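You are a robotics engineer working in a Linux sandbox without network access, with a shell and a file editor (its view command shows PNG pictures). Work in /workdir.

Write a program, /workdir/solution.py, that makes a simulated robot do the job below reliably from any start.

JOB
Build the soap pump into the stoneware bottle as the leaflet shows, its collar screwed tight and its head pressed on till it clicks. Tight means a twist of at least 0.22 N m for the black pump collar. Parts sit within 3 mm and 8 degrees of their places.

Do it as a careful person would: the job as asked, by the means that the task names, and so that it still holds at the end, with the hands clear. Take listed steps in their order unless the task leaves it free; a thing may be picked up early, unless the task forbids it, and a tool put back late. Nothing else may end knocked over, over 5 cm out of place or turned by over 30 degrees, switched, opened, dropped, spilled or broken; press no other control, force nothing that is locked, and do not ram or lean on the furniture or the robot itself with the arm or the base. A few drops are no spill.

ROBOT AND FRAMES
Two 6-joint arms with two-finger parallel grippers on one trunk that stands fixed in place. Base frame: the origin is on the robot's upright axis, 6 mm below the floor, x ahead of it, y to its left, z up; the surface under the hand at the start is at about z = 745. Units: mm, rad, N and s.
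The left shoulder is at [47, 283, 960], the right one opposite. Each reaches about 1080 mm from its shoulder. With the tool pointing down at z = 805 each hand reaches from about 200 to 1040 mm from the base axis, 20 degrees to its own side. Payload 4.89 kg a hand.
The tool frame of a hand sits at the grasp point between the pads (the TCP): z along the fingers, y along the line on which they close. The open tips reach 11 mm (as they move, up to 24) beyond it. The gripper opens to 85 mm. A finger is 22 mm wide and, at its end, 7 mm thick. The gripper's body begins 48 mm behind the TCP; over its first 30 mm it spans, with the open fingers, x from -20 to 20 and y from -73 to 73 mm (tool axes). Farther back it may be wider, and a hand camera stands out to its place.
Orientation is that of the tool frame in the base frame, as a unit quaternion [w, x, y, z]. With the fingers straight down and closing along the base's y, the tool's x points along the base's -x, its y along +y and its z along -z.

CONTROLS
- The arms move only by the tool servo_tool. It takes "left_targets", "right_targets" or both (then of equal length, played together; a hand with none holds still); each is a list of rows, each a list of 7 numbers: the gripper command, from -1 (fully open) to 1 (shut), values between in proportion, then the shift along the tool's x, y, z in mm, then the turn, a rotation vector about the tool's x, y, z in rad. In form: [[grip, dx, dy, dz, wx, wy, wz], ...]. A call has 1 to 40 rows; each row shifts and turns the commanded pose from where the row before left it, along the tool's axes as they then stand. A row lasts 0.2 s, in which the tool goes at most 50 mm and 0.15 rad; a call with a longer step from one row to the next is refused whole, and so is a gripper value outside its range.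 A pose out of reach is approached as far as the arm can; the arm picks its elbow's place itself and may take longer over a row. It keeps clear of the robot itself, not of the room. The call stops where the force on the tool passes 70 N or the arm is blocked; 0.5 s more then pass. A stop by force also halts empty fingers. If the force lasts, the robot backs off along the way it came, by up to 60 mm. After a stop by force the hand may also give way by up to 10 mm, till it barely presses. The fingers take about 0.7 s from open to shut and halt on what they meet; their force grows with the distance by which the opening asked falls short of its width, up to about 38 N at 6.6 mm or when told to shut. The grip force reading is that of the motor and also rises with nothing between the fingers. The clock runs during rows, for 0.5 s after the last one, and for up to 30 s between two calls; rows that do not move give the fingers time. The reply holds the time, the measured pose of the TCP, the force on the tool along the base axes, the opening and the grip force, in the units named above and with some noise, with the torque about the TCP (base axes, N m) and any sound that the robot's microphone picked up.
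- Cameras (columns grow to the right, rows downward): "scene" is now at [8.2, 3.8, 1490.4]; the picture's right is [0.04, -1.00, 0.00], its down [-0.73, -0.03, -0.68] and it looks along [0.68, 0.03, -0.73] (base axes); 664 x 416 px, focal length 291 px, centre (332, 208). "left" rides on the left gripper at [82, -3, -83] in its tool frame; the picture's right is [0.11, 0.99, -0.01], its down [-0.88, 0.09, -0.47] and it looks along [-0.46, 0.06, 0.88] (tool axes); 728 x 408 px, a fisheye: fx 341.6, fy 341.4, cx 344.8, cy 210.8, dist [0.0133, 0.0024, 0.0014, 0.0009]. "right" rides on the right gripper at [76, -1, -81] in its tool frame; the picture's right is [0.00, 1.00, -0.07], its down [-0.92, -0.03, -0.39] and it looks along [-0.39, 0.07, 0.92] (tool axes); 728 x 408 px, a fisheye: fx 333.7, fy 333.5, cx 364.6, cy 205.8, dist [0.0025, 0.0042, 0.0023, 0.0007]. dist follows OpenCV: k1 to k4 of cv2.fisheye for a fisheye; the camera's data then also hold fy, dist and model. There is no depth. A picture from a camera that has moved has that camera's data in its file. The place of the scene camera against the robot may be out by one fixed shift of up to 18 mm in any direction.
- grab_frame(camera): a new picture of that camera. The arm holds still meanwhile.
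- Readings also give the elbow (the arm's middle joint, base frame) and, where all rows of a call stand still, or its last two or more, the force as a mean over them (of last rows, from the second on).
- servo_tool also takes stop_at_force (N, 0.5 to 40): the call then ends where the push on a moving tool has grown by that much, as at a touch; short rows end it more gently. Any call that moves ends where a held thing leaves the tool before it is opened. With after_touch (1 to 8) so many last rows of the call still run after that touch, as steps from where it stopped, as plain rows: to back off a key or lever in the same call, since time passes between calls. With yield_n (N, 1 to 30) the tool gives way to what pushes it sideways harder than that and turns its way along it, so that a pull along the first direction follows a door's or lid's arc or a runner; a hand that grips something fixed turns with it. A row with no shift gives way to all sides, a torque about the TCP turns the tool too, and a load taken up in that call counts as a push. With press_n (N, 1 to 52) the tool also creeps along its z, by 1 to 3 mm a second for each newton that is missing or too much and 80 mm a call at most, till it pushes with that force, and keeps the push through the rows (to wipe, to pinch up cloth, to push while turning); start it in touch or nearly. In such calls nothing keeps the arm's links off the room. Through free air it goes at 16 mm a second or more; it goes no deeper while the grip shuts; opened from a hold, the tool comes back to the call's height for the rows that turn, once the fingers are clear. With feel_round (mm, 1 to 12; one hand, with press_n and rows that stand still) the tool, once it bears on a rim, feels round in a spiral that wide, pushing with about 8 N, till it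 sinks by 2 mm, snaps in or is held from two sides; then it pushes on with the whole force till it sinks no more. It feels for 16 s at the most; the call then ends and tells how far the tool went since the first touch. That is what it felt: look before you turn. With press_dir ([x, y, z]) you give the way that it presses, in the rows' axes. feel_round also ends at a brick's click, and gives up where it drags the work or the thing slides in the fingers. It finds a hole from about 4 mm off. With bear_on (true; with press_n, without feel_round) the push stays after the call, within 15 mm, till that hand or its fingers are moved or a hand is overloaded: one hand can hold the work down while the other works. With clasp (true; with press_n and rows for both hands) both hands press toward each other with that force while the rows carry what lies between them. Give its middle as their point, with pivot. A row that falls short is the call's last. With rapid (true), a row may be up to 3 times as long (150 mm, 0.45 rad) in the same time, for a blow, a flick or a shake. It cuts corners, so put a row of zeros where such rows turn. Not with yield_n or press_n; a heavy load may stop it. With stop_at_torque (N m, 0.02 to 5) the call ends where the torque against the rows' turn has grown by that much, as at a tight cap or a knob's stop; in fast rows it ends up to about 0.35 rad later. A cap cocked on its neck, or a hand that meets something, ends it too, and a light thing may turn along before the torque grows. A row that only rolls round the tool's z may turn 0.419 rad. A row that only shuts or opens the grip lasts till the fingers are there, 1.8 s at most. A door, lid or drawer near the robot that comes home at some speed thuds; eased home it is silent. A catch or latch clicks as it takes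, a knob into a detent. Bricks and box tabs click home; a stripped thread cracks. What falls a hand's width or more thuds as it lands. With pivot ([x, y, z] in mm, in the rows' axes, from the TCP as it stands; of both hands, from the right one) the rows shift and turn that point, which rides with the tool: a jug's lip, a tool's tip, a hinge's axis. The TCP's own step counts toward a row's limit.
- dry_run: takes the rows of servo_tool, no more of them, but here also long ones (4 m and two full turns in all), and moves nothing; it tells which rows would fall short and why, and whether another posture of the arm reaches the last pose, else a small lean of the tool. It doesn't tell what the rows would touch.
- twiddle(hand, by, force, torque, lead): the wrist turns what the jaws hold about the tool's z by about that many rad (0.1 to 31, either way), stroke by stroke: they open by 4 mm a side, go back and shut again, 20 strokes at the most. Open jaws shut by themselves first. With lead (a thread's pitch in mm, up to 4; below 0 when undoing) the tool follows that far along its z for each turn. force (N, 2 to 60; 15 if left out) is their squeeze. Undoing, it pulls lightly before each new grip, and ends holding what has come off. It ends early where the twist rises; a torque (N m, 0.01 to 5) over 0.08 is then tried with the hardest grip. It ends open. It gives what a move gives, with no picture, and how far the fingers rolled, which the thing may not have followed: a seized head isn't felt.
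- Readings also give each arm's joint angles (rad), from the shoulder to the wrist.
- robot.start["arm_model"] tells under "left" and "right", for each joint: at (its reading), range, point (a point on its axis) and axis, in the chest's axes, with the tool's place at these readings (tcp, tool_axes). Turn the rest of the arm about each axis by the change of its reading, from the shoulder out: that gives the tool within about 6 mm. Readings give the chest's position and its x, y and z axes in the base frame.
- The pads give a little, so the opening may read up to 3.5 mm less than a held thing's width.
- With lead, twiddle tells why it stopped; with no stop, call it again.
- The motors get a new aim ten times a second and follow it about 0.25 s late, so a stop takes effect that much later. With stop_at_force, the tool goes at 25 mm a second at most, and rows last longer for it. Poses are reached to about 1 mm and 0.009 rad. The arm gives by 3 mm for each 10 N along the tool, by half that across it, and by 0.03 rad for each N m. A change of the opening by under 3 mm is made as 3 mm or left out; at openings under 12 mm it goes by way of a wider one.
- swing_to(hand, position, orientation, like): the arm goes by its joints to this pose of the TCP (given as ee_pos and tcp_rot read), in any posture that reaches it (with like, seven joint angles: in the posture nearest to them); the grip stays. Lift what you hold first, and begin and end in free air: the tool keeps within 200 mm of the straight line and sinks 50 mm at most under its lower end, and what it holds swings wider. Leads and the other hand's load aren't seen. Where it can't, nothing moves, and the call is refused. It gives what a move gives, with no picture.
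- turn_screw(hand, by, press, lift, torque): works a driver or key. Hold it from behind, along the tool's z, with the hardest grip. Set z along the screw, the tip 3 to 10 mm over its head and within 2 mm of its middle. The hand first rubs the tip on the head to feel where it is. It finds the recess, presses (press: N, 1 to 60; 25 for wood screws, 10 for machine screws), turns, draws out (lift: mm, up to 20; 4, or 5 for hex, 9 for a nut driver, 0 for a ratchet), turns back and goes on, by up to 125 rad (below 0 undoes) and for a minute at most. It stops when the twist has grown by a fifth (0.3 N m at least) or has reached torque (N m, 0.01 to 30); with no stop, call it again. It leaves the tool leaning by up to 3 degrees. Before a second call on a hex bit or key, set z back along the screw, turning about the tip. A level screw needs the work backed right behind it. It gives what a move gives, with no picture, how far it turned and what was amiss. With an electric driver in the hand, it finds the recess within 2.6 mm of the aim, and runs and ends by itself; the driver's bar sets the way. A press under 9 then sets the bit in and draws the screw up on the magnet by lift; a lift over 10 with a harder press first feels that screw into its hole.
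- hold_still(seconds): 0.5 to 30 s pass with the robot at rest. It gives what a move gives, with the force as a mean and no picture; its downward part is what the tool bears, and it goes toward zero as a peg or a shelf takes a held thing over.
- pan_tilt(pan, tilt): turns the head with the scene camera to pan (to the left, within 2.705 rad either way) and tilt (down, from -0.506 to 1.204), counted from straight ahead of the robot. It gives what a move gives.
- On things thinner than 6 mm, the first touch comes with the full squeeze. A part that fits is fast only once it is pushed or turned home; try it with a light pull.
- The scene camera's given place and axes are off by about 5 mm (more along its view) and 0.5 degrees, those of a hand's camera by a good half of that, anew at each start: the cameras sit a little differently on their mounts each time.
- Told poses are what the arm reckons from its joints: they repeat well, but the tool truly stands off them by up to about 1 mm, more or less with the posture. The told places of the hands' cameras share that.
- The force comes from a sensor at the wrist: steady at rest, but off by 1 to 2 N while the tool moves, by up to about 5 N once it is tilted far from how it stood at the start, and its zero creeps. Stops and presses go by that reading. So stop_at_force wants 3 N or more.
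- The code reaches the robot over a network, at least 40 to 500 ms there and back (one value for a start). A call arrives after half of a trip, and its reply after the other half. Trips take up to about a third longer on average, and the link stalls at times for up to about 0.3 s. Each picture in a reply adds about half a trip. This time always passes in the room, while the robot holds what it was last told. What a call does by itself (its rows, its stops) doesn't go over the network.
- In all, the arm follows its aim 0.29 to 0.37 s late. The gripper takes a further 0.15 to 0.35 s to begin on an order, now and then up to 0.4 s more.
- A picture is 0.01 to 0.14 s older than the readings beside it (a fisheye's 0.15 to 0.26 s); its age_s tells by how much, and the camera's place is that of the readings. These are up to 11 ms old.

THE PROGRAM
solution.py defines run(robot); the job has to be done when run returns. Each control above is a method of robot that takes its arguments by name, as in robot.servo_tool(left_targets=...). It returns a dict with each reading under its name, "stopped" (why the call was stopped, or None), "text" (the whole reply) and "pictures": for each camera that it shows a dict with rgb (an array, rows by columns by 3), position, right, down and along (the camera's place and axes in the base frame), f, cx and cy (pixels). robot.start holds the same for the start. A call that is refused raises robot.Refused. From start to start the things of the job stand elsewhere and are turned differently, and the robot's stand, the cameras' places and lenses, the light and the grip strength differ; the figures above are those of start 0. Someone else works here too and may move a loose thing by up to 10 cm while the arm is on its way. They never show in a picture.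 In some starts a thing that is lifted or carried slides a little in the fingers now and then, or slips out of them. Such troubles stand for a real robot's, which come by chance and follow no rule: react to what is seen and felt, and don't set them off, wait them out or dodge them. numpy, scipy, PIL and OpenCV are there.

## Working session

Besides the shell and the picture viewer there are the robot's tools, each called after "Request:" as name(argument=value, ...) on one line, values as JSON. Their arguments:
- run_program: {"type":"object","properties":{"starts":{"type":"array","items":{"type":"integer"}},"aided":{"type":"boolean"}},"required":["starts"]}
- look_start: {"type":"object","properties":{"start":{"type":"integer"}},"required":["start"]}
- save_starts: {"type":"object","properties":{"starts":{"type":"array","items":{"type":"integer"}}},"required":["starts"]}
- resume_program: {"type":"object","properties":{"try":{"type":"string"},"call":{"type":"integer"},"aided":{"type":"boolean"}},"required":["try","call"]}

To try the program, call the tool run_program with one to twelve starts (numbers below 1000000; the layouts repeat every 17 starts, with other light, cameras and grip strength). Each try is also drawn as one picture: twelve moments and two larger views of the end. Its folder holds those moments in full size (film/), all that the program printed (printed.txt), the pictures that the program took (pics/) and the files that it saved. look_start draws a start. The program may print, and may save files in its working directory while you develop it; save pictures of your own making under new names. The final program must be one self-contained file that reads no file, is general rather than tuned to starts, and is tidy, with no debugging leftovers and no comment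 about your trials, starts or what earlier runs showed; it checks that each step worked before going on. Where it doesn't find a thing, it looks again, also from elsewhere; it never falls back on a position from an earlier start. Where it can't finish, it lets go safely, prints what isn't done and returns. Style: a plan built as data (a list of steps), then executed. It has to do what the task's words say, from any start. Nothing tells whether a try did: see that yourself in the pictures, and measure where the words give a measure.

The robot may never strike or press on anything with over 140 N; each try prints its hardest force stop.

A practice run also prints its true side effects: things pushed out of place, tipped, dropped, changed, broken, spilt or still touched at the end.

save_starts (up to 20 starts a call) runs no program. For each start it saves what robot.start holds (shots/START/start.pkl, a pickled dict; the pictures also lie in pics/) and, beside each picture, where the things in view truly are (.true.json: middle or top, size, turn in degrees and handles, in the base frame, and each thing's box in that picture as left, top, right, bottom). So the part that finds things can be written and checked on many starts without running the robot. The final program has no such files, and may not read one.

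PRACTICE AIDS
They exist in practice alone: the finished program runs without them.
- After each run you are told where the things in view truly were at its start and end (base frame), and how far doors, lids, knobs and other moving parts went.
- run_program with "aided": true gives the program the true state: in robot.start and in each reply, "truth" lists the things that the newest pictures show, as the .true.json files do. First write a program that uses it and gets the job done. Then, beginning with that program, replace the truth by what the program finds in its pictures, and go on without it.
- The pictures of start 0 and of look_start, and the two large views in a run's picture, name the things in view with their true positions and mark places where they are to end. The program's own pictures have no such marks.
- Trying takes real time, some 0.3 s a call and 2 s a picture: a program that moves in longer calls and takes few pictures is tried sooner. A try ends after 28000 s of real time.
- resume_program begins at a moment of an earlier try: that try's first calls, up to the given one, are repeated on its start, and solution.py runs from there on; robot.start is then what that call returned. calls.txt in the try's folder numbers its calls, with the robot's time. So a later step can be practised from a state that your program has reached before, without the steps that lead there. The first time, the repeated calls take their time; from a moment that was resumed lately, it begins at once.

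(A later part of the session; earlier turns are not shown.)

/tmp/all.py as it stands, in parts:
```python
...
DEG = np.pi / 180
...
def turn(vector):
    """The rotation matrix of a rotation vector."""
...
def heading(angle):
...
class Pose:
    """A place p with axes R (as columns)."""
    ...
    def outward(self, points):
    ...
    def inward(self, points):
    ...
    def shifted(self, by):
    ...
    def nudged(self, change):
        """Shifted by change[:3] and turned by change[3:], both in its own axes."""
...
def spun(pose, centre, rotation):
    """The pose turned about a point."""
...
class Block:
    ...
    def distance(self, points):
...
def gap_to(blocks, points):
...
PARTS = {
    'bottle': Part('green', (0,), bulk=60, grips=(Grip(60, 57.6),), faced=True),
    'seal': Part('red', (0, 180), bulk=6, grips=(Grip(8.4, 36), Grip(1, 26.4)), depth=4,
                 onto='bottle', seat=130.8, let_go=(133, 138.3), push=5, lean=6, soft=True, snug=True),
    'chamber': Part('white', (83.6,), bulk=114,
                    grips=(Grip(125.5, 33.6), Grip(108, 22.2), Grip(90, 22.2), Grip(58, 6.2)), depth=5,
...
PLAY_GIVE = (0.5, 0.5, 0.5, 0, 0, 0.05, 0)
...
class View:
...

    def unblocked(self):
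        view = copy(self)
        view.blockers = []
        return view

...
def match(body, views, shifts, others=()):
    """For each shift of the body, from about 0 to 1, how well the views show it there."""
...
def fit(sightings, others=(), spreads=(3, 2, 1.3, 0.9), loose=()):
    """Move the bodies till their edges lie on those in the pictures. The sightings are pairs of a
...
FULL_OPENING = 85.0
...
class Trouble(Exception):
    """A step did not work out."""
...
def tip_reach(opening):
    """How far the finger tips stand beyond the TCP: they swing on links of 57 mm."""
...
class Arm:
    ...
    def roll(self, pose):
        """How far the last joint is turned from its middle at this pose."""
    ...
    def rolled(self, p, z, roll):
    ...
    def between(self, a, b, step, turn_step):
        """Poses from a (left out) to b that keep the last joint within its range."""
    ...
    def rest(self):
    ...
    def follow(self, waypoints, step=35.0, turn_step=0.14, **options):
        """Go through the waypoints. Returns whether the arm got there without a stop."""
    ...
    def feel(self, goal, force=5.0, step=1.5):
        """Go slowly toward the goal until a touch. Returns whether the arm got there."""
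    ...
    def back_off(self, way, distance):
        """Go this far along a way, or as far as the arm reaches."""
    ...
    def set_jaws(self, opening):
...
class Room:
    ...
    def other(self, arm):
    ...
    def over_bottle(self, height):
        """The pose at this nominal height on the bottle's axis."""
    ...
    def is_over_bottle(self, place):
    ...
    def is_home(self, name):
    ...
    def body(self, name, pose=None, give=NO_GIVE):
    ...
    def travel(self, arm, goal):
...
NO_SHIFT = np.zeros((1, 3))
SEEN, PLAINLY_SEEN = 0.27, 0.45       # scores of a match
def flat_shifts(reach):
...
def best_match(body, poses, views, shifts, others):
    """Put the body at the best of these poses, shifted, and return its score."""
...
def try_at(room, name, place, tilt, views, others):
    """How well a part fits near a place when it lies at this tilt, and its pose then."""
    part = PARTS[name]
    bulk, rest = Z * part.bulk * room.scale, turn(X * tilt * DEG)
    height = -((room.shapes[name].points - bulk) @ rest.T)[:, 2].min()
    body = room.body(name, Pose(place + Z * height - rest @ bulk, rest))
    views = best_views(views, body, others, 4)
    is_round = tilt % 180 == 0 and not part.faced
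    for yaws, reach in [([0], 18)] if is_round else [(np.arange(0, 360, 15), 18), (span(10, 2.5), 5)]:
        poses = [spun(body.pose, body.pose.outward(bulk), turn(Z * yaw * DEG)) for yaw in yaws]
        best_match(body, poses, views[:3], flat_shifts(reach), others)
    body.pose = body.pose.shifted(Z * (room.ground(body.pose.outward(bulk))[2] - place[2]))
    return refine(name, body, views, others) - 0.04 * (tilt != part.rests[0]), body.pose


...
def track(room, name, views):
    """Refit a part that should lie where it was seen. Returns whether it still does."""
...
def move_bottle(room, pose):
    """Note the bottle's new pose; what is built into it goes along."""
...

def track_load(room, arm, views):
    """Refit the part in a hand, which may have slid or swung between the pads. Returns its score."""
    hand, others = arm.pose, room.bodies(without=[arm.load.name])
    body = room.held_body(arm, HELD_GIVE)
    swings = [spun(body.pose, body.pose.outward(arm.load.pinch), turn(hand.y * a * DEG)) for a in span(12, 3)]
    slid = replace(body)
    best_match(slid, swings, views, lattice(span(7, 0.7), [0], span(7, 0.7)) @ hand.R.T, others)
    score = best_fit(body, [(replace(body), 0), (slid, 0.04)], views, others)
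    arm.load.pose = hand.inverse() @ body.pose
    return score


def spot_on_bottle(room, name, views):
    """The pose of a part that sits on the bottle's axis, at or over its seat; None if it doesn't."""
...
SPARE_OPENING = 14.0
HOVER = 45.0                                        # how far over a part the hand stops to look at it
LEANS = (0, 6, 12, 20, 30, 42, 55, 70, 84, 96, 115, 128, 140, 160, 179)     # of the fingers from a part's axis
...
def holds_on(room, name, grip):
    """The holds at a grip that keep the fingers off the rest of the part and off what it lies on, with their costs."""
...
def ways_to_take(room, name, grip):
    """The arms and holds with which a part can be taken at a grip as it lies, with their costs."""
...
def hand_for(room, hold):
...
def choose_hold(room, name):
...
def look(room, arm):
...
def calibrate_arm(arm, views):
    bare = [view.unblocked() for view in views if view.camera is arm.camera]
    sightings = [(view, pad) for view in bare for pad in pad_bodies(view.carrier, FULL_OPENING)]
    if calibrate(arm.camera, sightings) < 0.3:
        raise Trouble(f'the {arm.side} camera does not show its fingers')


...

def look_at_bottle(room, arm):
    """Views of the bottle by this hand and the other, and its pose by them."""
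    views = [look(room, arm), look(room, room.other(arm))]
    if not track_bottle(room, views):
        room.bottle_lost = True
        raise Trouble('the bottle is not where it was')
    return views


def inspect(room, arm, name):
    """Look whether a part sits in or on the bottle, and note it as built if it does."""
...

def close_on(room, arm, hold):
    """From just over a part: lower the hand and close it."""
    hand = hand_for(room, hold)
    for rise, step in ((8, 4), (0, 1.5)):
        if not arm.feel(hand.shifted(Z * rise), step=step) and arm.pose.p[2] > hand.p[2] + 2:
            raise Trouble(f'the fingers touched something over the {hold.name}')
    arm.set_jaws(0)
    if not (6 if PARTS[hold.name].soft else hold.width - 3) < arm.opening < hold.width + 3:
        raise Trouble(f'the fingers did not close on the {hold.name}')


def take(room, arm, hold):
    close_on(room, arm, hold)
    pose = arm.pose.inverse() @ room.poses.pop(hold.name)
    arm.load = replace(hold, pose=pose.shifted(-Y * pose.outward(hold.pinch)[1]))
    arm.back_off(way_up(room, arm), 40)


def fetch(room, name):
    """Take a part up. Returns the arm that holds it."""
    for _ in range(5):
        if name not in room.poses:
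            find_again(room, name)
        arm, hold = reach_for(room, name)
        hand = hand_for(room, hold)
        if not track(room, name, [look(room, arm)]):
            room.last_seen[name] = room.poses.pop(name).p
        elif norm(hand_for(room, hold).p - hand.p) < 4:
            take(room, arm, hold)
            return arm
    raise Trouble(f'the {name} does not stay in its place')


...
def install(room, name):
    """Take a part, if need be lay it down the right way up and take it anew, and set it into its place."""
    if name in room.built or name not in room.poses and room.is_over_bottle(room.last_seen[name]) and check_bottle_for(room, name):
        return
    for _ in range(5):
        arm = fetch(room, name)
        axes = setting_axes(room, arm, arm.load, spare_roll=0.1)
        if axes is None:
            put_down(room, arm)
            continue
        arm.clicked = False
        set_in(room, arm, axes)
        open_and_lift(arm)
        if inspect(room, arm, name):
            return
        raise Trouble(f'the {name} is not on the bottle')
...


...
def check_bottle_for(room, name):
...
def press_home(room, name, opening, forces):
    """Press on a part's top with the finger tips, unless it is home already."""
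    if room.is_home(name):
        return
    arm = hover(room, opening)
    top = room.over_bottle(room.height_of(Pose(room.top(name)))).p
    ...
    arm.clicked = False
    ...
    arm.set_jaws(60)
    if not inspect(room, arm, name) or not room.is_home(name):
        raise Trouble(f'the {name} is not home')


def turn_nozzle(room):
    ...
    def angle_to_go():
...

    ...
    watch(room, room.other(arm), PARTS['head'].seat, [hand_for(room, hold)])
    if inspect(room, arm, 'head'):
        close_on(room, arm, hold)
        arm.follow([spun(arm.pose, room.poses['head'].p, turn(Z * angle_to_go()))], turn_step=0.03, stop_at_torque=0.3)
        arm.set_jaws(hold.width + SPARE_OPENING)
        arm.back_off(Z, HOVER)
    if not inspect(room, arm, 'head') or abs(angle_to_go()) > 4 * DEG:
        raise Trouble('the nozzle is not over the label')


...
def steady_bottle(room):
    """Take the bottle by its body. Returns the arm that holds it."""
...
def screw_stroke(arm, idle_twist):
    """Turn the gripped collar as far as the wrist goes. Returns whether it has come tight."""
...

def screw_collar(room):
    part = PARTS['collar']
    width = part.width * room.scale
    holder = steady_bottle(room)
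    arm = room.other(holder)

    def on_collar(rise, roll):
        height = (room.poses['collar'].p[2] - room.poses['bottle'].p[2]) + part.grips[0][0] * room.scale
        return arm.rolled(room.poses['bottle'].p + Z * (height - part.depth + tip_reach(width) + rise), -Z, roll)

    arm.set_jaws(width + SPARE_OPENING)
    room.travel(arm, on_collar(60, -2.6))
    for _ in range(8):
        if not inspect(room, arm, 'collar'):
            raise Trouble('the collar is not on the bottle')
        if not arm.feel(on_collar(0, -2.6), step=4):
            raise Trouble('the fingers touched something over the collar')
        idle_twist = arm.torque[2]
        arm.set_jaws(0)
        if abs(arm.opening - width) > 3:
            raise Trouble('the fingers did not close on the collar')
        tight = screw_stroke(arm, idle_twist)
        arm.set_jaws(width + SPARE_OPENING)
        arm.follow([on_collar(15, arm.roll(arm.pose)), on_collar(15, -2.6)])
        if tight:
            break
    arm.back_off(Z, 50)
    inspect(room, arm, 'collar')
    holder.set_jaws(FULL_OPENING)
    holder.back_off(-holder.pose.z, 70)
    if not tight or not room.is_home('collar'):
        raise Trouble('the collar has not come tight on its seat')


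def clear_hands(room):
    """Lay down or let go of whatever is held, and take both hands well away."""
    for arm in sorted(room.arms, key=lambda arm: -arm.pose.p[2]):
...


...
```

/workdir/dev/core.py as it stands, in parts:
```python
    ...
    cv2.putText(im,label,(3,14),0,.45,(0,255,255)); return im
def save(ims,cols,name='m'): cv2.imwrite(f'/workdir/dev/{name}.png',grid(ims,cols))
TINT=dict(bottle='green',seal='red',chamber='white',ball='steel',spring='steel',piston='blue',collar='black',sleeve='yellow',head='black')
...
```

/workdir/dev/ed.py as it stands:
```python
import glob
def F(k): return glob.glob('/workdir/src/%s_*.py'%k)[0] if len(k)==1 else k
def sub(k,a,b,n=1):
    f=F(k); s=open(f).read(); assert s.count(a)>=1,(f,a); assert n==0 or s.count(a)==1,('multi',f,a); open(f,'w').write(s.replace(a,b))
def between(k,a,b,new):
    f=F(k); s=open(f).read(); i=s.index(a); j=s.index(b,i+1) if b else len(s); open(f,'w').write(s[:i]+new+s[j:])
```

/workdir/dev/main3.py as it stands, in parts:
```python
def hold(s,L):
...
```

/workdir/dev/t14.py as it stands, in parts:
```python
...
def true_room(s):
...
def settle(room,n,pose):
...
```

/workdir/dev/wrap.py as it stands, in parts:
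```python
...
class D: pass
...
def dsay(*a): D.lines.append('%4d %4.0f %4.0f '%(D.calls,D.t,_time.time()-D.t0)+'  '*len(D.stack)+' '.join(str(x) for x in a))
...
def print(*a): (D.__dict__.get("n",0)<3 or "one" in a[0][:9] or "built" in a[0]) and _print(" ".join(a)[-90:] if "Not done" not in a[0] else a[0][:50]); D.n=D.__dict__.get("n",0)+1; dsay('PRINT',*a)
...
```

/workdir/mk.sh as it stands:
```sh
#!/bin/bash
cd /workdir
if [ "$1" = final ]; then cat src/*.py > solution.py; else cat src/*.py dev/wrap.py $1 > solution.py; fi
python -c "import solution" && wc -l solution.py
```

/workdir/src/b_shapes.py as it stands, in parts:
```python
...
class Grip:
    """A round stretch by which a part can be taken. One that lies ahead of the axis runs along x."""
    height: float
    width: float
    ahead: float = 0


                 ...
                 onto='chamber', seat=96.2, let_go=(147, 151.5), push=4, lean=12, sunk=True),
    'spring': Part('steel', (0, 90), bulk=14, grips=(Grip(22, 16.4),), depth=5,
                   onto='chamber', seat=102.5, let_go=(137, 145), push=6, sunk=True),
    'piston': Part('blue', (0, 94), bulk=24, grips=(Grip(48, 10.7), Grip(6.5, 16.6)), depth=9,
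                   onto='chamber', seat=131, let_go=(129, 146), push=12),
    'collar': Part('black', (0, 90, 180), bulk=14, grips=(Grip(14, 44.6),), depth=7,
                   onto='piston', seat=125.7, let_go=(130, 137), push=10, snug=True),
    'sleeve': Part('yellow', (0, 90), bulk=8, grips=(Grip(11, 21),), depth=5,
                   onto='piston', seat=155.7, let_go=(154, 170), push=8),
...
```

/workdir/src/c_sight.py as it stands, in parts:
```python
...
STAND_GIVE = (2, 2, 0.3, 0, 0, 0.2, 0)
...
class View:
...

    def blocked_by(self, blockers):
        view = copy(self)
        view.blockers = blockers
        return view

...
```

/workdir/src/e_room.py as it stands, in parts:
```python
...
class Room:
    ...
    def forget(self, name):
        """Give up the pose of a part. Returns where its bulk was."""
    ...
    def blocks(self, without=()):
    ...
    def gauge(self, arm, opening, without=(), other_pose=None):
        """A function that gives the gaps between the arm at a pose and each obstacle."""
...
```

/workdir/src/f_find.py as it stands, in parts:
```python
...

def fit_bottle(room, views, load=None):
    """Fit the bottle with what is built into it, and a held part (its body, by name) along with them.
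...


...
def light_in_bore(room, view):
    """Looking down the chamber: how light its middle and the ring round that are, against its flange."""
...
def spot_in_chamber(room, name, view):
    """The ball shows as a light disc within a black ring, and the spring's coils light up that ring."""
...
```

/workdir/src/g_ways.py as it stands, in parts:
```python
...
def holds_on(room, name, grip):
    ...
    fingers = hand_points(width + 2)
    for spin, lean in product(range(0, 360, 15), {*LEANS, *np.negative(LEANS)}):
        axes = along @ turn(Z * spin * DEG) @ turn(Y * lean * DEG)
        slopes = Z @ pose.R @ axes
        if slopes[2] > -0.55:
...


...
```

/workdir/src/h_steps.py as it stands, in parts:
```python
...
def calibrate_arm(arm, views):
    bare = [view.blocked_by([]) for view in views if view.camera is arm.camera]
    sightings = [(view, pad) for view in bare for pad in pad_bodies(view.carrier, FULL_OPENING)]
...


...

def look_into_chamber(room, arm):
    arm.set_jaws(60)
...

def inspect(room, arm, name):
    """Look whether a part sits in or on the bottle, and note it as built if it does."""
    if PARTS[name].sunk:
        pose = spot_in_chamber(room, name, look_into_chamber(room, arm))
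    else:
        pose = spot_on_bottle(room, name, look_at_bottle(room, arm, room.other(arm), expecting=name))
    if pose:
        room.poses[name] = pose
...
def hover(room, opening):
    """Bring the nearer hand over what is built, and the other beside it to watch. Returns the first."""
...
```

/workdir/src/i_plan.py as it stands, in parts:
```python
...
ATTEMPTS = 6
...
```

```bash
cd /workdir/dev && cat > /tmp/e.py <<'EOF'
import sys; sys.path.insert(0,'/workdir/dev')
from ed import *
sub('c','''    def blocked_by(self, blockers):
        view = copy(self)
        view.blockers = blockers
''','''    def unblocked(self):
        view = copy(self)
        view.blockers = []
''')
sub('h',"view.blocked_by([])","view.unblocked()")
between('h',"def look_at_bottle","def look_into_chamber",'''def look_at_bottle(room, *arms, covers=()):
    """Views of the bottle by these hands, and its pose as the first of them finds it."""
    views = [look(room, arm) for arm in arms]
    if not track_bottle(room, views, covers):
        room.bottle_lost = True
        raise Trouble('the bottle is not where it was')
    return views


''')
sub('h','''    if PARTS[name].sunk:
        pose = spot_in_chamber(room, name, look_into_chamber(room, arm))
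    else:
        pose = spot_on_bottle(room, name, look_at_bottle(room, arm, room.other(arm), expecting=name))
''','''    part = PARTS[name]
    if part.sunk:
        pose = spot_in_chamber(room, name, look_into_chamber(room, arm))
    else:
        covers = [room.body(name, room.over_bottle(part.seat + rise)) for rise in (0, 8) if name not in room.built]
        pose = spot_on_bottle(room, name, look_at_bottle(room, arm, room.other(arm), covers=covers))
''')
between('f',"def fit_bottle","def track_load",'''def fit_bottle(room, views, load=None, covers=()):
    """Fit the bottle with what is built into it, and a held part (its body, by name) along with them.
    The later views are tied to the first by all of these."""
    fast = [name for name in room.built if PARTS[name].snug and room.is_home(name)]
    loose = {name: room.body(name, give=PLAY_GIVE) for name in room.built if not PARTS[name].snug | PARTS[name].sunk}
    bottle = replace(room.body('bottle', give=STAND_GIVE), riders=[room.body(name) for name in fast])
    bodies = dict(load or {}, bottle=bottle, **loose)
    fit(product(views, bodies.values()), [*room.bodies(without=[*bodies, *fast]), *covers], loose=views[1:])
    move_bottle(room, bottle.pose)
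    room.poses.update({name: body.pose for name, body in loose.items()})


def track_bottle(room, views, covers=()):
    """Refit the bottle, which may have shifted a little and be partly hidden by the covers.
    Returns whether it is there."""
    bottle, others = room.body('bottle'), [*room.bodies(without=['bottle']), *covers]
    yaws = [bottle.pose.nudged([0, 0, 0, 0, 0, yaw * DEG]) for yaw in (0, -6, 6)]
    best_match(bottle, yaws, views, flat_shifts(6), others)
    move_bottle(room, bottle.pose)
    fit_bottle(room, views, covers=covers)
    return match(room.body('bottle'), views, NO_SHIFT, others)[0] > SEEN


''')
between('h',"def close_on","def take",'''def close_on(room, arm, hold):
    """From just over a part: lower the hand and close it. Returns whether it holds the part as planned."""
    hand = hand_for(room, hold)
    for rise, step in ((8, 4), (0, 1.5)):
        if not arm.feel(hand.shifted(Z * rise), step=step) and arm.pose.p[2] > hand.p[2] + 2:
            return False
    arm.set_jaws(0)
    return (6 if PARTS[hold.name].soft else hold.width - 3) < arm.opening < hold.width + 3


''')
sub('h','''    close_on(room, arm, hold)
    pose = arm.pose''','''    if not close_on(room, arm, hold):
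        room.forget(hold.name)
        raise Trouble(f'the fingers did not get hold of the {hold.name}')
    pose = arm.pose''')
sub('h','''        if not track(room, name, [look(room, arm)]):
            room.last_seen[name] = room.poses.pop(name).p
''','''        if not track(room, name, look(room, arm)):
            room.forget(name)
''')
sub('h','''    if inspect(room, arm, 'head'):
        close_on(room, arm, hold)
        arm.follow([spun(arm.pose, room.poses['head'].p, turn(Z * angle_to_go()))], turn_step=0.03, stop_at_torque=0.3)
        arm.set_jaws(hold.width + SPARE_OPENING)
        arm.back_off(Z, HOVER)
''','''    if not inspect(room, arm, 'head') or not close_on(room, arm, hold):
        raise Trouble('the fingers did not get hold of the head')
    arm.follow([spun(arm.pose, room.poses['head'].p, turn(Z * angle_to_go()))], turn_step=0.03, stop_at_torque=0.3)
    arm.set_jaws(hold.width + SPARE_OPENING)
    arm.back_off(Z, HOVER)
''')
sub('h',"""    if room.is_home(name):
        return
    arm = hover""","""    if room.is_home(name, slack=1.5):
        return
    arm = hover""")
sub('h',"if not inspect(room, arm, name) or not room.is_home(name):","if not inspect(room, arm, name) or not (arm.clicked or room.is_home(name)):")
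between('h',"def screw_collar","def clear_hands",'''def screw_collar(room):
    """One hand steadies the bottle while the other turns the collar down, stroke by stroke."""
    part = PARTS['collar']
    width = part.width * room.scale
    over_foot = part.grips[0].height * room.scale - part.depth + tip_reach(width)
    level, lowest = (pose.p[2] + over_foot for pose in (room.poses['collar'], room.over_bottle(part.seat)))
    holder = steady_bottle(room)
    arm = room.other(holder)

    def on_axis(z, roll=-2.6):
        return arm.rolled(np.array([*room.poses['bottle'].p[:2], z]), -Z, roll)

    arm.set_jaws(width + SPARE_OPENING)
    room.travel(arm, on_axis(level + 60))
    for _ in range(8):
        look_at_bottle(room, arm, holder)
        if not arm.feel(on_axis(level), step=4):
            raise Trouble('the fingers touched something over the collar')
        idle_twist = arm.torque[2]
        arm.set_jaws(0)
        if abs(arm.opening - width) > 3:
            raise Trouble('the fingers did not close on the collar')
        tight = screw_stroke(arm, idle_twist)
        level = max(lowest, arm.pose.p[2])
        arm.set_jaws(width + SPARE_OPENING)
        if tight:
            break
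        arm.follow([on_axis(level + 15, arm.roll(arm.pose)), on_axis(level + 15)])
    arm.back_off(Z, 65)
    holder.set_jaws(FULL_OPENING)
    holder.back_off(-holder.pose.z, 70)
    if not (check_bottle_for(room, 'collar') and room.is_home('collar') and tight):
        raise Trouble('the collar has not come tight on its seat')


''')
sub('h',"""    if name in room.built or name not in room.poses and room.is_over_bottle(room.last_seen[name]) and check_bottle_for(room, name):
        return
""","""    if name not in room.poses and room.is_over_bottle(room.last_seen[name]) and check_bottle_for(room, name):
        return
""")
EOF
python /tmp/e.py; cd ..; cat src/*.py > /tmp/all.py; python dev/undef.py /tmp/all.py; ./mk.sh; (python dev/mock.py 0 0 & cd dev; timeout 500 python t14.py drop 0 1 2 3 & timeout 500 python t14.py drop 4 5 6 7; wait); nproc
```

```text
undefined [] unused ['_', '__init__', '__matmul__']
1939 solution.py
The pump is built.
calls 444 pics 86 t 0 real 65 cpu 43
4 [180] seal:l52/-128 w25,a7 >75 l0/0 [84] chamber:r14/70 [0] ball:l6/6 [90] spring:l35/55 w15,a4 >3 l0/0 [94] piston:NONE [90] collar:l31/-84 w42,a0 >21 l0/0 [90] sleeve:l25/70 w19,a7 >21 l0/0 [67] head:r31/37 w6,a0 >0 r0/0 19s
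5 [180] seal:l52/128 w25,a7 >78 l0/0 [84] chamber:l42/42 [0] ball:l0/0 [90] spring:r48/42 w15,a4 >0 r0/0 [94] piston:l24/-70 w16,a0 >15 l0/0 [180] collar:r52/128 w43,a0 >90 r48/42 w43,a0 >0 r0/0 [90] sleeve:r48/42 w20,a4 >0 r0/0 [67] head:r31/-37 w6,a0 >0 r0/0 23s
6 [180] seal:r52/-128 w26,a7 >69 r0/0 [84] chamber:l29/55 [0] ball:l0/0 [90] spring:r35/55 w16,a4 >3 r0/0 [94] piston:l52/42 w10,a7 >0 l0/0 [90] collar:r50/42 w44,a0 >0 r0/0 [90] sleeve:r48/42 w21,a4 >0 r0/0 [67] head:l29/-55 w29,a0 >0 l0/0 23s
7 [180] seal:l52/128 w25,a7 >78 l0/0 [84] chamber:l29/55 [0] ball:l0/0 [90] spring:NONE [94] piston:l24/-70 w15,a0 >15 l0/0 [180] collar:r52/128 w42,a0 >90 r48/42 w42,a0 >0 r0/0 [90] sleeve:r48/42 w19,a4 >0 r0/0 [67] head:r31/37 w6,a0 >0 r0/0 12s
0 [180] seal:l52/-128 w26,a7 >78 l0/0 [84] chamber:l42/42 [0] ball:l0/0 [90] spring:NONE [94] piston:l39/55 w10,a7 >0 l0/0 [90] collar:r48/42 w44,a0 >0 r0/0 [90] sleeve:r48/42 w20,a4 >0 r0/0 [67] head:r29/-55 w29,a4 >0 r0/0 17s
1 [180] seal:l52/-128 w25,a7 >78 l0/0 [84] chamber:l42/42 [0] ball:l0/0 [90] spring:NONE [94] piston:l24/70 w10,a7 >9 l0/0 [90] collar:r45/-55 w42,a7 >0 r0/0 [90] sleeve:r48/42 w19,a4 >0 r0/0 [67] head:r31/-37 w6,a0 >0 r0/0 18s
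2 [180] seal:r52/128 w26,a7 >81 r0/0 [84] chamber:r42/42 [0] ball:l0/0 [90] spring:r25/115 w16,a0 >90 r48/42 w16,a4 >0 r0/0 [94] piston:l21/115 w16,a0 >93 l39/55 w10,a7 >0 l0/0 [180] collar:r52/128 w44,a0 >90 r48/42 w44,a0 >0 r0/0 [90] sleeve:r25/-70 w20,a7 >18 r0/0 [67] head:r29/55 w29,a4 >3 r0/0 29s
3 [180] seal:r52/128 w25,a7 >81 r0/0 [84] chamber:l15/84 w6,a0 >84 l42/42 [0] ball:l0/0 [90] spring:NONE [94] piston:r24/70 w10,a7 >9 r0/0 [180] collar:r52/128 w43,a0 >90 r48/42 w43,a0 >0 r0/0 [90] sleeve:r38/128 w20,a0 >90 r48/42 w20,a4 >0 r0/0 [67] head:r16/-52 w6,a0 >3 r0/0 14s
2
```

```bash
cd /workdir/dev && cat > t27.py <<'EOF'
# how often can a dropped part not be taken at all?
from t14 import *
N=int(sys.argv[1]); names=sys.argv[2].split(',')
for n in names:
    bad=0; tot=0
    for s in range(17):
        room=true_room(s); rng=np.random.default_rng(s); home=room.poses[n].outward(Z*PARTS[n].bulk)
        for m in list(PARTS)[1:list(PARTS).index(n)]: room.poses[m]=room.over_bottle(PARTS[m].seat); room.built.append(m)
        for k in range(N):
            while True:
                R=turn(Z*rng.uniform(0,7))@turn(X*DEG*rng.choice(PARTS[n].rests)); pose=settle(room,n,Pose(home+rng.normal(0,30,3)-R@Z*PARTS[n].bulk,R))
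                if gap_to(room.blocks([n]),pose.outward(room.shapes[n].points))>-.5: break
            room.poses[n]=pose; tot+=1
            try: choose_hold(room,n)
            except Trouble:
                bad+=1; P=pose.outward(room.shapes[n].points); g=[b.distance(P).min() for b in room.blocks([n])[2:]]
                print(' ',s,n,'board',room.board.inward(room.body(n).middle).round()[:2],'at',pose.p.round()[:2],'z',(pose.z@room.board.R).round(1),'gap %.0f to %d'%(min(g),np.argmin(g)),[(len(list(holds_on(room,n,g))),len(list(ways_to_take(room,n,g)))) for g in PARTS[n].grips])
    print(n,bad,'/',tot)
EOF
(timeout 570 python t27.py 3 spring,seal,collar,ball > /tmp/a.txt & timeout 570 python t27.py 3 piston,sleeve,chamber,head > /tmp/b.txt; wait); cat /tmp/a.txt /tmp/b.txt
```

```text
  1 spring board [  53. -131.] at [686. -15.] z [ 0.2 -1.   0. ] gap 23 to 24 [(16, 0)]
  1 spring board [  55. -109.] at [678. -13.] z [0.9 0.5 0. ] gap 18 to 22 [(16, 0)]
  4 spring board [121. -60.] at [750. -14.] z [ 0.3 -1.   0. ] gap 25 to 0 [(16, 0)]
  6 spring board [ -62. -193.] at [ 569. -164.] z [-0.4 -0.9  0. ] gap 6 to 5 [(16, 0)]
  9 spring board [126.  82.] at [863. 144.] z [0.3 1.  0. ] gap 18 to 0 [(18, 0)]
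  12 spring board [ -1. 137.] at [752. 150.] z [ 1.  -0.1  0. ] gap 14 to 3 [(16, 0)]
  16 spring board [ 44. 180.] at [911. 148.] z [-1.  -0.2  0. ] gap 11 to 2 [(16, 0)]
spring 7 / 51
seal 0 / 51
collar 0 / 51
ball 0 / 51
  16 piston board [10. -3.] at [869. -52.] z [-0.8  0.6 -0.1] gap 10 to 7 [(8, 0), (19, 0)]
  16 piston board [-46. -48.] at [816. -69.] z [-1.  -0.2 -0.1] gap 10 to 7 [(8, 0), (20, 0)]
piston 2 / 51
  0 sleeve board [-114.  -95.] at [ 634. -207.] z [-0.9  0.4  0. ] gap 7 to 33 [(32, 0)]
  6 sleeve board [-260. -119.] at [ 369. -117.] z [-0.6  0.8  0. ] gap 3 to 30 [(32, 0)]
  11 sleeve board [-176. -140.] at [ 532. -124.] z [-0.4 -0.9  0. ] gap 7 to 30 [(27, 0)]
  13 sleeve board [-102.  -20.] at [ 609. -144.] z [ 0.3 -1.   0. ] gap 15 to 7 [(24, 0)]
sleeve 4 / 51
chamber 0 / 51
  9 head board [-58. -50.] at [697.  -5.] z [-0.1 -0.9  0.4] gap 8 to 7 [(2, 0), (8, 0), (56, 0)]
head 1 / 51
```

```bash
cd /workdir/dev && cat > /tmp/e.py <<'EOF'
import sys; sys.path.insert(0,'/workdir/dev')
from ed import *
sub('b','''    """A round stretch by which a part can be taken. One that lies ahead of the axis runs along x."""
    height: float
    width: float
    ahead: float = 0
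''','''    """A place by which a part can be taken: across a round stretch, or from end to end."""
    height: float
    width: float
    ahead: float = 0            # a stretch that lies ahead of the axis runs along x
    end_to_end: bool = False
''')
sub('b',"grips=(Grip(22, 16.4),), depth=5,","grips=(Grip(22, 16.4), Grip(14, 28, end_to_end=True)), depth=5,")
sub('b',"""bulk=24, grips=(Grip(48, 10.7), Grip(6.5, 16.6)), depth=9,""","""bulk=24,
                   grips=(Grip(48, 10.7), Grip(6.5, 16.6), Grip(28.7, 57.5, end_to_end=True)), depth=9,""")
sub('b',"grips=(Grip(11, 21),), depth=5,","grips=(Grip(11, 21), Grip(7.9, 15.8, end_to_end=True)), depth=5,")
sub('g','''    for spin, lean in product(range(0, 360, 15), {*LEANS, *np.negative(LEANS)}):
        axes = along @ turn(Z * spin * DEG) @ turn(Y * lean * DEG)
''','''    hinge, leans = (X, (90,)) if grip.end_to_end else (Y, LEANS)
    for spin, lean in product(range(0, 360, 15), {*leans, *np.negative(leans)}):
        axes = along @ turn(Z * spin * DEG) @ turn(hinge * lean * DEG)
''')
EOF
python /tmp/e.py; (timeout 570 python t27.py 3 spring > /tmp/a.txt & timeout 570 python t27.py 3 piston,sleeve > /tmp/b.txt; wait); cat /tmp/a.txt /tmp/b.txt; python t14.py drop 0 1 3 | grep -o 'spring[^[]*'
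```

```text
  16 spring board [ 44. 180.] at [911. 148.] z [-1.  -0.2  0. ] gap 11 to 2 [(16, 0), (14, 0)]
spring 1 / 51
  16 piston board [10. -3.] at [869. -52.] z [-0.8  0.6 -0.1] gap 10 to 7 [(8, 0), (19, 0), (2, 0)]
  16 piston board [-46. -48.] at [816. -69.] z [-1.  -0.2 -0.1] gap 10 to 7 [(8, 0), (20, 0), (2, 0)]
piston 2 / 51
  11 sleeve board [-176. -140.] at [ 532. -124.] z [-0.4 -0.9  0. ] gap 7 to 30 [(27, 0), (14, 0)]
sleeve 1 / 51
spring:r0/90 w27,a0 >90 r35/-55 w16,a4 >0 r0/0 
spring:r0/-90 w26,a0 >90 r48/42 w15,a7 >0 r0/0 
spring:NONE 
```

```bash
cd /workdir && cat > dev/drop.py <<'EOF'

# ================= dev: let each part fall once, to practise the recovery
_take=take; D.dropped=set(); ATTEMPTS=7
def take(room,arm,hold):
    _take(room,arm,hold); n=hold.name
    rng=np.random.default_rng(int(room.board.p[0]*1000)+len(D.dropped))
    if n in D.dropped: return
    D.dropped.add(n)
    if rng.random()>dict(ball=.3,chamber=.5).get(n,.85): return
    p=arm.pose.shifted(Z*rng.uniform(0,35)); p=spun(p,p.p,turn(heading(rng.uniform(0,7))*rng.uniform(0.1,.6)))
    if room.gauge(arm,60)(p).min()>5: arm.follow([p],step=8)
    arm.load=None; arm.set_jaws(hold.width+12); arm.rest()
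    raise Trouble('dev drop '+n)
_inspect=inspect
def inspect(room,arm,name):
    r=_inspect(room,arm,name)
    if name=='chamber' and r and room.is_home(name): light_in_bore(room,look_into_chamber(room,hover(room,60)))
    return r
_p2=print
def print(*a): dsay('PRINT',*a) if 'dev drop' in a[0] else _p2(*a)
EOF
./mk.sh dev/drop.py; (python dev/mock.py 0.03 1 & python dev/mock.py 0 2; wait)
```

```text
1962 solution.py
The pump is built.
calls 909 pics 186 t 0 real 74 cpu 74
lower the white chamber through the seal: the chamber is not on the bottle
set the spring on the ball: the spring has slipped out of the fingers
The pump is built.
calls 888 pics 183 t 0 real 75 cpu 74
```

Request:
run_program(starts=[112,113,114,115,116,117,118,119,120,121,122,123], aided=true)

```text
start 112: the program ran to its end; ended at 1331 s after 719 calls; force stops 0; side effects: none; picture: runs/028_start112/film.png
truly, at the start (base frame, mm): red neck seal middle [589.0, 88.0, 746.0], turned -71.0 degrees; white pump chamber middle [778.0, 151.0, 760.0], turned 6.0 degrees; blue piston middle [842.0, 192.0, 778.0], turned -113.0 degrees; yellow lock sleeve middle [748.0, -169.0, 758.0], turned 40.0 degrees; black pump collar middle [846.0, -144.0, 765.0], turned 50.0 degrees; black pump head middle [696.0, 33.0, 762.0], turned -62.0 degrees; stoneware bottle middle [780.0, 8.0, 817.0], turned -76.0 degrees; pump parts board middle [831.0, 20.0, 773.0], turned -76.0 degrees
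truly, at the end (base frame, mm): yellow lock sleeve middle [781.0, 4.0, 908.0], turned 30.0 degrees; black pump collar middle [781.0, 5.0, 886.0], turned -85.0 degrees; black pump head middle [764.0, 0.0, 927.0], turned -77.0 degrees
The pump is built.
calls 719 pics 149 t 1331 real 1845 cpu 79

start 113: the program ran to its end; ended at 1410 s after 758 calls; force stops 0; side effects: none; picture: runs/028_start113/film.png
truly, at the start (base frame, mm): red neck seal middle [635.0, 43.0, 760.0], turned -85.0 degrees; white pump chamber middle [739.0, -43.0, 765.0], turned 167.0 degrees; steel valve ball middle [679.0, 166.0, 772.0], turned -100.0 degrees; pump spring middle [773.0, -68.0, 768.0], turned -72.0 degrees; blue piston middle [800.0, -186.0, 782.0], turned 68.0 degrees; yellow lock sleeve middle [554.0, -85.0, 754.0], turned -30.0 degrees; black pump collar middle [817.0, 59.0, 769.0], turned -103.0 degrees; black pump head middle [546.0, -172.0, 758.0], turned 53.0 degrees; stoneware bottle middle [675.0, -14.0, 820.0], turned -100.0 degrees; pump parts board middle [726.0, -23.0, 777.0], turned -100.0 degrees
truly, at the end (base frame, mm): yellow lock sleeve middle [674.0, -17.0, 909.0], turned 7.0 degrees; black pump collar middle [674.0, -17.0, 888.0], turned -17.0 degrees; black pump head middle [659.0, -13.0, 928.0], turned -104.0 degrees; stoneware bottle middle [674.0, -17.0, 820.0], turned -101.0 degrees
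set the red seal into the neck: the fingers did not get hold of the seal
The pump is built.
calls 758 pics 158 t 1410 real 1844 cpu 97

start 114: the program ran to its end; ended at 2906 s after 1310 calls; force stops 0; side effects: none; picture: runs/028_start114/film.png
truly, at the start (base frame, mm): red neck seal middle [585.0, -180.0, 746.0], turned 48.0 degrees; white pump chamber middle [852.0, 80.0, 760.0], turned 19.0 degrees; pump spring middle [744.0, 131.0, 764.0], turned -25.0 degrees; blue piston middle [922.0, -139.0, 779.0], turned 82.0 degrees; yellow lock sleeve middle [787.0, -285.0, 758.0], turned -66.0 degrees; black pump collar middle [895.0, -80.0, 765.0], turned 165.0 degrees; black pump head middle [669.0, -39.0, 761.0], turned -101.0 degrees; stoneware bottle middle [747.0, 7.0, 818.0], turned -76.0 degrees
truly, at the end (base frame, mm): blue piston middle [747.0, 7.0, 909.0], turned -152.0 degrees; yellow lock sleeve middle [748.0, 7.0, 913.0], turned -9.0 degrees; black pump collar middle [747.0, 6.0, 890.0], turned 171.0 degrees; black pump head middle [767.0, -53.0, 761.0], turned -93.0 degrees; stoneware bottle middle [747.0, 6.0, 818.0], turned -75.0 degrees
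set the head on, its nozzle over the label: not found: the head
set the head on, its nozzle over the label: not found: the head
set the head on, its nozzle over the label: not found: the head
Not done: set the head on, its nozzle over the lab
calls 1310 pics 320 t 2906 real 3160 cpu 353

start 115: the program ran to its end; ended at 1007 s after 563 calls; force stops 0; side effects: none; picture: runs/028_start115/film.png
truly, at the start (base frame, mm): red neck seal middle [537.0, 135.0, 748.0], turned -80.0 degrees; white pump chamber middle [754.0, -193.0, 760.0], turned -159.0 degrees; steel valve ball middle [619.0, 48.0, 768.0], turned -85.0 degrees; pump spring middle [740.0, -275.0, 764.0], turned -39.0 degrees; blue piston middle [741.0, 53.0, 778.0], turned 42.0 degrees; yellow lock sleeve middle [557.0, -152.0, 750.0], turned -86.0 degrees; black pump collar middle [806.0, -133.0, 765.0], turned 30.0 degrees; black pump head middle [621.0, -302.0, 762.0], turned -15.0 degrees; stoneware bottle middle [661.0, -126.0, 815.0], turned -85.0 degrees; pump parts board middle [712.0, -122.0, 773.0], turned -85.0 degrees
truly, at the end (base frame, mm): red neck seal middle [661.0, -127.0, 878.0], turned -78.0 degrees; white pump chamber middle [661.0, -127.0, 829.0], turned 25.0 degrees; steel valve ball middle [620.0, 52.0, 769.0], turned -77.0 degrees; pump spring middle [740.0, -275.0, 764.0], turned -39.0 degrees; blue piston middle [741.0, 53.0, 778.0], turned 42.0 degrees; yellow lock sleeve middle [557.0, -152.0, 750.0], turned -86.0 degrees; black pump collar middle [806.0, -133.0, 765.0], turned 30.0 degrees; black pump head middle [621.0, -302.0, 762.0], turned -15.0 degrees; stoneware bottle middle [661.0, -127.0, 815.0], turned -86.0 degrees
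set the red seal into the neck: the seal has slipped out of the fingers
let the ball into the chamber: the fingers did not get hold of the ball
let the ball into the chamber: from close by, what looked like the ball does not
Not done: let the ball into the chamber; set the s
calls 563 pics 147 t 1007 real 895 cpu 55

start 116: the program ran to its end; ended at 1310 s after 718 calls; force stops 0; side effects: none; picture: runs/028_start116/film.png
truly, at the start (base frame, mm): red neck seal middle [575.0, 14.0, 755.0], turned -149.0 degrees; white pump chamber middle [676.0, 98.0, 760.0], turned -82.0 degrees; steel valve ball middle [578.0, 134.0, 767.0], turned -92.0 degrees; pump spring middle [729.0, -238.0, 763.0], turned 149.0 degrees; blue piston middle [704.0, -154.0, 777.0], turned -40.0 degrees; yellow lock sleeve middle [493.0, -68.0, 749.0], turned 133.0 degrees; black pump collar middle [722.0, 55.0, 764.0], turned 110.0 degrees; black pump head middle [547.0, -311.0, 761.0], turned -27.0 degrees; stoneware bottle middle [600.0, -47.0, 815.0], turned -92.0 degrees; pump parts board middle [652.0, -48.0, 772.0], turned -92.0 degrees
truly, at the end (base frame, mm): red neck seal middle [601.0, -47.0, 878.0], turned 155.0 degrees; white pump chamber middle [600.0, -48.0, 830.0], turned 18.0 degrees; pump spring middle [729.0, -239.0, 763.0], turned 149.0 degrees; blue piston middle [704.0, -154.0, 777.0], turned -40.0 degrees; yellow lock sleeve middle [493.0, -68.0, 749.0], turned 133.0 degrees; black pump collar middle [722.0, 55.0, 764.0], turned 110.0 degrees; black pump head middle [547.0, -311.0, 761.0], turned -27.0 degrees; stoneware bottle middle [601.0, -47.0, 815.0], turned -92.0 degrees
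let the ball into the chamber: from close by, what looked like the ball does not
let the ball into the chamber: from close by, what looked like the ball does not
let the ball into the chamber: from close by, what looked like the ball does not
Not done: let the ball into the chamber; set the s
calls 718 pics 189 t 1310 real 1089 cpu 86

start 117: the program ran to its end; ended at 1454 s after 778 calls; force stops 0; side effects: none; picture: runs/028_start117/film.png
truly, at the start (base frame, mm): red neck seal middle [706.0, 56.0, 756.0], turned -57.0 degrees; white pump chamber middle [786.0, 166.0, 761.0], turned 76.0 degrees; pump spring middle [782.0, 122.0, 764.0], turned 44.0 degrees; blue piston middle [849.0, 3.0, 779.0], turned -84.0 degrees; yellow lock sleeve middle [779.0, -264.0, 759.0], turned 20.0 degrees; black pump collar middle [914.0, -189.0, 765.0], turned -76.0 degrees; black pump head middle [668.0, -20.0, 753.0], turned 167.0 degrees
truly, at the end (base frame, mm): red neck seal middle [811.0, -23.0, 885.0], turned 105.0 degrees; white pump chamber middle [811.0, -23.0, 834.0], turned 16.0 degrees; steel valve ball middle [758.0, 160.0, 769.0], turned -83.0 degrees; pump spring middle [815.0, 109.0, 764.0], turned 41.0 degrees; blue piston middle [876.0, -13.0, 779.0], turned -86.0 degrees; yellow lock sleeve middle [794.0, -277.0, 759.0], turned 17.0 degrees; black pump collar middle [932.0, -207.0, 765.0], turned -78.0 degrees; black pump head middle [668.0, -20.0, 753.0], turned 167.0 degrees
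lower the white chamber through the seal: the bottle is not where it was
let the ball into the chamber: the fingers did not get hold of the ball
let the ball into the chamber: the fingers did not get hold of the ball
Not done: let the ball into the chamber; set the s
calls 778 pics 198 t 1454 real 1552 cpu 96

start 118: the program ran to its end; ended at 1278 s after 744 calls; force stops 0; side effects: none; picture: runs/028_start118/film.png
truly, at the start (base frame, mm): red neck seal middle [700.0, -94.0, 758.0], turned -120.0 degrees; white pump chamber middle [900.0, -14.0, 763.0], turned 78.0 degrees; pump spring middle [925.0, 152.0, 767.0], turned -3.0 degrees; blue piston middle [820.0, -67.0, 781.0], turned -33.0 degrees; yellow lock sleeve middle [583.0, -173.0, 752.0], turned 33.0 degrees; black pump collar middle [775.0, -167.0, 768.0], turned 165.0 degrees; black pump head middle [748.0, -243.0, 765.0], turned -110.0 degrees; stoneware bottle middle [787.0, -25.0, 819.0], turned -95.0 degrees
truly, at the end (base frame, mm): yellow lock sleeve middle [785.0, -29.0, 909.0], turned -123.0 degrees; black pump collar middle [785.0, -30.0, 887.0], turned 92.0 degrees; black pump head middle [768.0, -28.0, 928.0], turned -93.0 degrees
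screw the collar tight: the bottle is not where it was
The pump is built.
calls 744 pics 157 t 1278 real 1961 cpu 81

start 119: the program ran to its end; ended at 4878 s after 2211 calls; force stops 0; side effects: none; picture: runs/028_start119/film.png
truly, at the start (base frame, mm): red neck seal middle [553.0, 170.0, 759.0], turned 127.0 degrees; white pump chamber middle [782.0, 125.0, 764.0], turned -93.0 degrees; steel valve ball middle [613.0, 77.0, 772.0], turned -81.0 degrees; pump spring middle [849.0, -145.0, 768.0], turned 160.0 degrees; blue piston middle [672.0, 67.0, 783.0], turned 55.0 degrees; yellow lock sleeve middle [607.0, -208.0, 762.0], turned -158.0 degrees; black pump collar middle [828.0, -220.0, 769.0], turned -176.0 degrees; black pump head middle [628.0, -254.0, 766.0], turned -178.0 degrees; stoneware bottle middle [671.0, -102.0, 822.0], turned -81.0 degrees; pump parts board middle [724.0, -94.0, 777.0], turned -81.0 degrees
truly, at the end (base frame, mm): blue piston middle [676.0, -102.0, 911.0], turned 146.0 degrees; yellow lock sleeve middle [631.0, 140.0, 762.0], turned -139.0 degrees; black pump collar middle [675.0, -103.0, 893.0], turned -42.0 degrees; black pump head middle [629.0, -254.0, 766.0], turned -178.0 degrees; stoneware bottle middle [675.0, -103.0, 822.0], turned -80.0 degrees
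set the red seal into the neck: the seal has slipped out of the fingers
slide the yellow sleeve onto the piston: the sleeve is not on the bottle
slide the yellow sleeve onto the piston: the sleeve is not on the bottle
Not done: slide the yellow sleeve onto the piston;
calls 2211 pics 536 t 4878 real 5693 cpu 263

start 120: the program ran to its end; ended at 2808 s after 1581 calls; force stops 0; side effects: none; picture: runs/028_start120/film.png
truly, at the start (base frame, mm): red neck seal middle [489.0, 158.0, 747.0], turned -124.0 degrees; white pump chamber middle [686.0, 215.0, 752.0], turned 22.0 degrees; steel valve ball middle [542.0, 278.0, 759.0], turned -88.0 degrees; pump spring middle [672.0, -7.0, 755.0], turned 104.0 degrees; blue piston middle [683.0, 29.0, 770.0], turned -47.0 degrees; yellow lock sleeve middle [486.0, -92.0, 745.0], turned 13.0 degrees; black pump collar middle [740.0, -25.0, 756.0], turned -93.0 degrees; black pump head middle [557.0, -159.0, 753.0], turned -26.0 degrees; stoneware bottle middle [578.0, 99.0, 808.0], turned -88.0 degrees; pump parts board middle [630.0, 101.0, 764.0], turned -88.0 degrees
truly, at the end (base frame, mm): blue piston middle [574.0, 104.0, 894.0], turned -70.0 degrees; yellow lock sleeve middle [574.0, 105.0, 898.0], turned 162.0 degrees; black pump collar middle [574.0, 104.0, 876.0], turned -179.0 degrees; black pump head middle [565.0, -178.0, 751.0], turned -10.0 degrees; stoneware bottle middle [574.0, 104.0, 808.0], turned -97.0 degrees; pump parts board middle [630.0, 101.0, 764.0], turned -88.0 degrees
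set the red seal into the neck: the fingers did not get hold of the seal
set the red seal into the neck: the seal does not go in
slide the yellow sleeve onto the piston: the sleeve has slipped out of the fingers
Not done: set the head on, its nozzle over the lab
calls 1581 pics 384 t 2808 real 3170 cpu 333

start 121: the program ran to its end; ended at 2967 s after 1465 calls; force stops 0; side effects: none; picture: runs/028_start121/film.png
truly, at the start (base frame, mm): red neck seal middle [459.0, -195.0, 753.0], turned -60.0 degrees; white pump chamber middle [759.0, -136.0, 767.0], turned 11.0 degrees; pump spring middle [798.0, -101.0, 771.0], turned 88.0 degrees; blue piston middle [740.0, 75.0, 786.0], turned -146.0 degrees; yellow lock sleeve middle [539.0, -173.0, 756.0], turned 6.0 degrees; black pump collar middle [662.0, -308.0, 772.0], turned 144.0 degrees; black pump head middle [568.0, -263.0, 769.0], turned 55.0 degrees; stoneware bottle middle [677.0, -66.0, 825.0], turned -102.0 degrees
truly, at the end (base frame, mm): blue piston middle [681.0, -65.0, 915.0], turned 152.0 degrees; yellow lock sleeve middle [681.0, -65.0, 919.0], turned 78.0 degrees; black pump collar middle [681.0, -65.0, 896.0], turned -178.0 degrees; black pump head middle [660.0, -325.0, 768.0], turned -177.0 degrees; stoneware bottle middle [681.0, -65.0, 825.0], turned -103.0 degrees
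 the head on, its nozzle over the label: from close by, what looked like the head does not
set the head on, its nozzle over the label: not found: the head
set the head on, its nozzle over the label: not found: the head
Not done: set the head on, its nozzle over the lab
calls 1465 pics 365 t 2967 real 3460 cpu 359

start 122: the program ran to its end; ended at 834 s after 465 calls; force stops 1, the hardest at 70 N; side effects: none; picture: runs/028_start122/film.png
truly, at the start (base frame, mm): red neck seal middle [716.0, -147.0, 752.0], turned -16.0 degrees; white pump chamber middle [957.0, 218.0, 761.0], turned 5.0 degrees; steel valve ball middle [771.0, 180.0, 768.0], turned -87.0 degrees; blue piston middle [916.0, -135.0, 779.0], turned -63.0 degrees; yellow lock sleeve middle [692.0, 20.0, 750.0], turned 5.0 degrees; black pump collar middle [908.0, -213.0, 765.0], turned -89.0 degrees; black pump head middle [786.0, -251.0, 762.0], turned -13.0 degrees; stoneware bottle middle [809.0, -4.0, 818.0], turned -87.0 degrees
truly, at the end (base frame, mm): red neck seal middle [809.0, -3.0, 883.0], turned -129.0 degrees; white pump chamber middle [993.0, 229.0, 760.0], turned -163.0 degrees; steel valve ball middle [771.0, 180.0, 768.0], turned -87.0 degrees; pump spring middle [976.0, -128.0, 764.0], turned 101.0 degrees; blue piston middle [916.0, -135.0, 779.0], turned -63.0 degrees; yellow lock sleeve middle [692.0, 20.0, 750.0], turned 5.0 degrees; black pump collar middle [908.0, -213.0, 765.0], turned -89.0 degrees; black pump head middle [786.0, -251.0, 762.0], turned -13.0 degrees
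find the board and the parts: not found: the bottle, the sleeve, the spring, the piston
set the red seal into the neck: the seal does not sit in the fingers as it should
set the red seal into the neck: the seal does not go in
Not done: lower the white chamber through the seal
calls 465 pics 121 t 834 real 895 cpu 73

start 123: the program ran to its end; ended at 2134 s after 1204 calls; force stops 0; side effects: none; picture: runs/028_start123/film.png
truly, at the start (base frame, mm): red neck seal middle [453.0, 28.0, 754.0], turned -150.0 degrees; white pump chamber middle [653.0, 9.0, 768.0], turned 131.0 degrees; steel valve ball middle [539.0, 202.0, 775.0], turned -87.0 degrees; pump spring middle [704.0, -47.0, 772.0], turned -153.0 degrees; blue piston middle [593.0, 81.0, 786.0], turned -63.0 degrees; yellow lock sleeve middle [499.0, 195.0, 766.0], turned 148.0 degrees; black pump collar middle [753.0, 46.0, 772.0], turned 112.0 degrees; black pump head middle [521.0, -174.0, 769.0], turned -155.0 degrees; stoneware bottle middle [578.0, 24.0, 824.0], turned -87.0 degrees; pump parts board middle [630.0, 27.0, 781.0], turned -87.0 degrees
truly, at the end (base frame, mm): red neck seal middle [570.0, 24.0, 887.0], turned 80.0 degrees; white pump chamber middle [570.0, 24.0, 838.0], turned 30.0 degrees; blue piston middle [570.0, 24.0, 910.0], turned -10.0 degrees; yellow lock sleeve middle [499.0, 195.0, 766.0], turned 148.0 degrees; black pump collar middle [783.0, 33.0, 775.0], turned 104.0 degrees; black pump head middle [521.0, -174.0, 769.0], turned -155.0 degrees; stoneware bottle middle [569.0, 24.0, 824.0], turned -86.0 degrees; pump parts board middle [630.0, 27.0, 781.0], turned -87.0 degrees
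set the black collar over the piston: from close by, what looked like the collar does not
set the black collar over the piston: not found: the collar
set the black collar over the piston: not found: the collar
Not done: set the black collar over the piston; sc
calls 1204 pics 318 t 2134 real 1848 cpu 220
```

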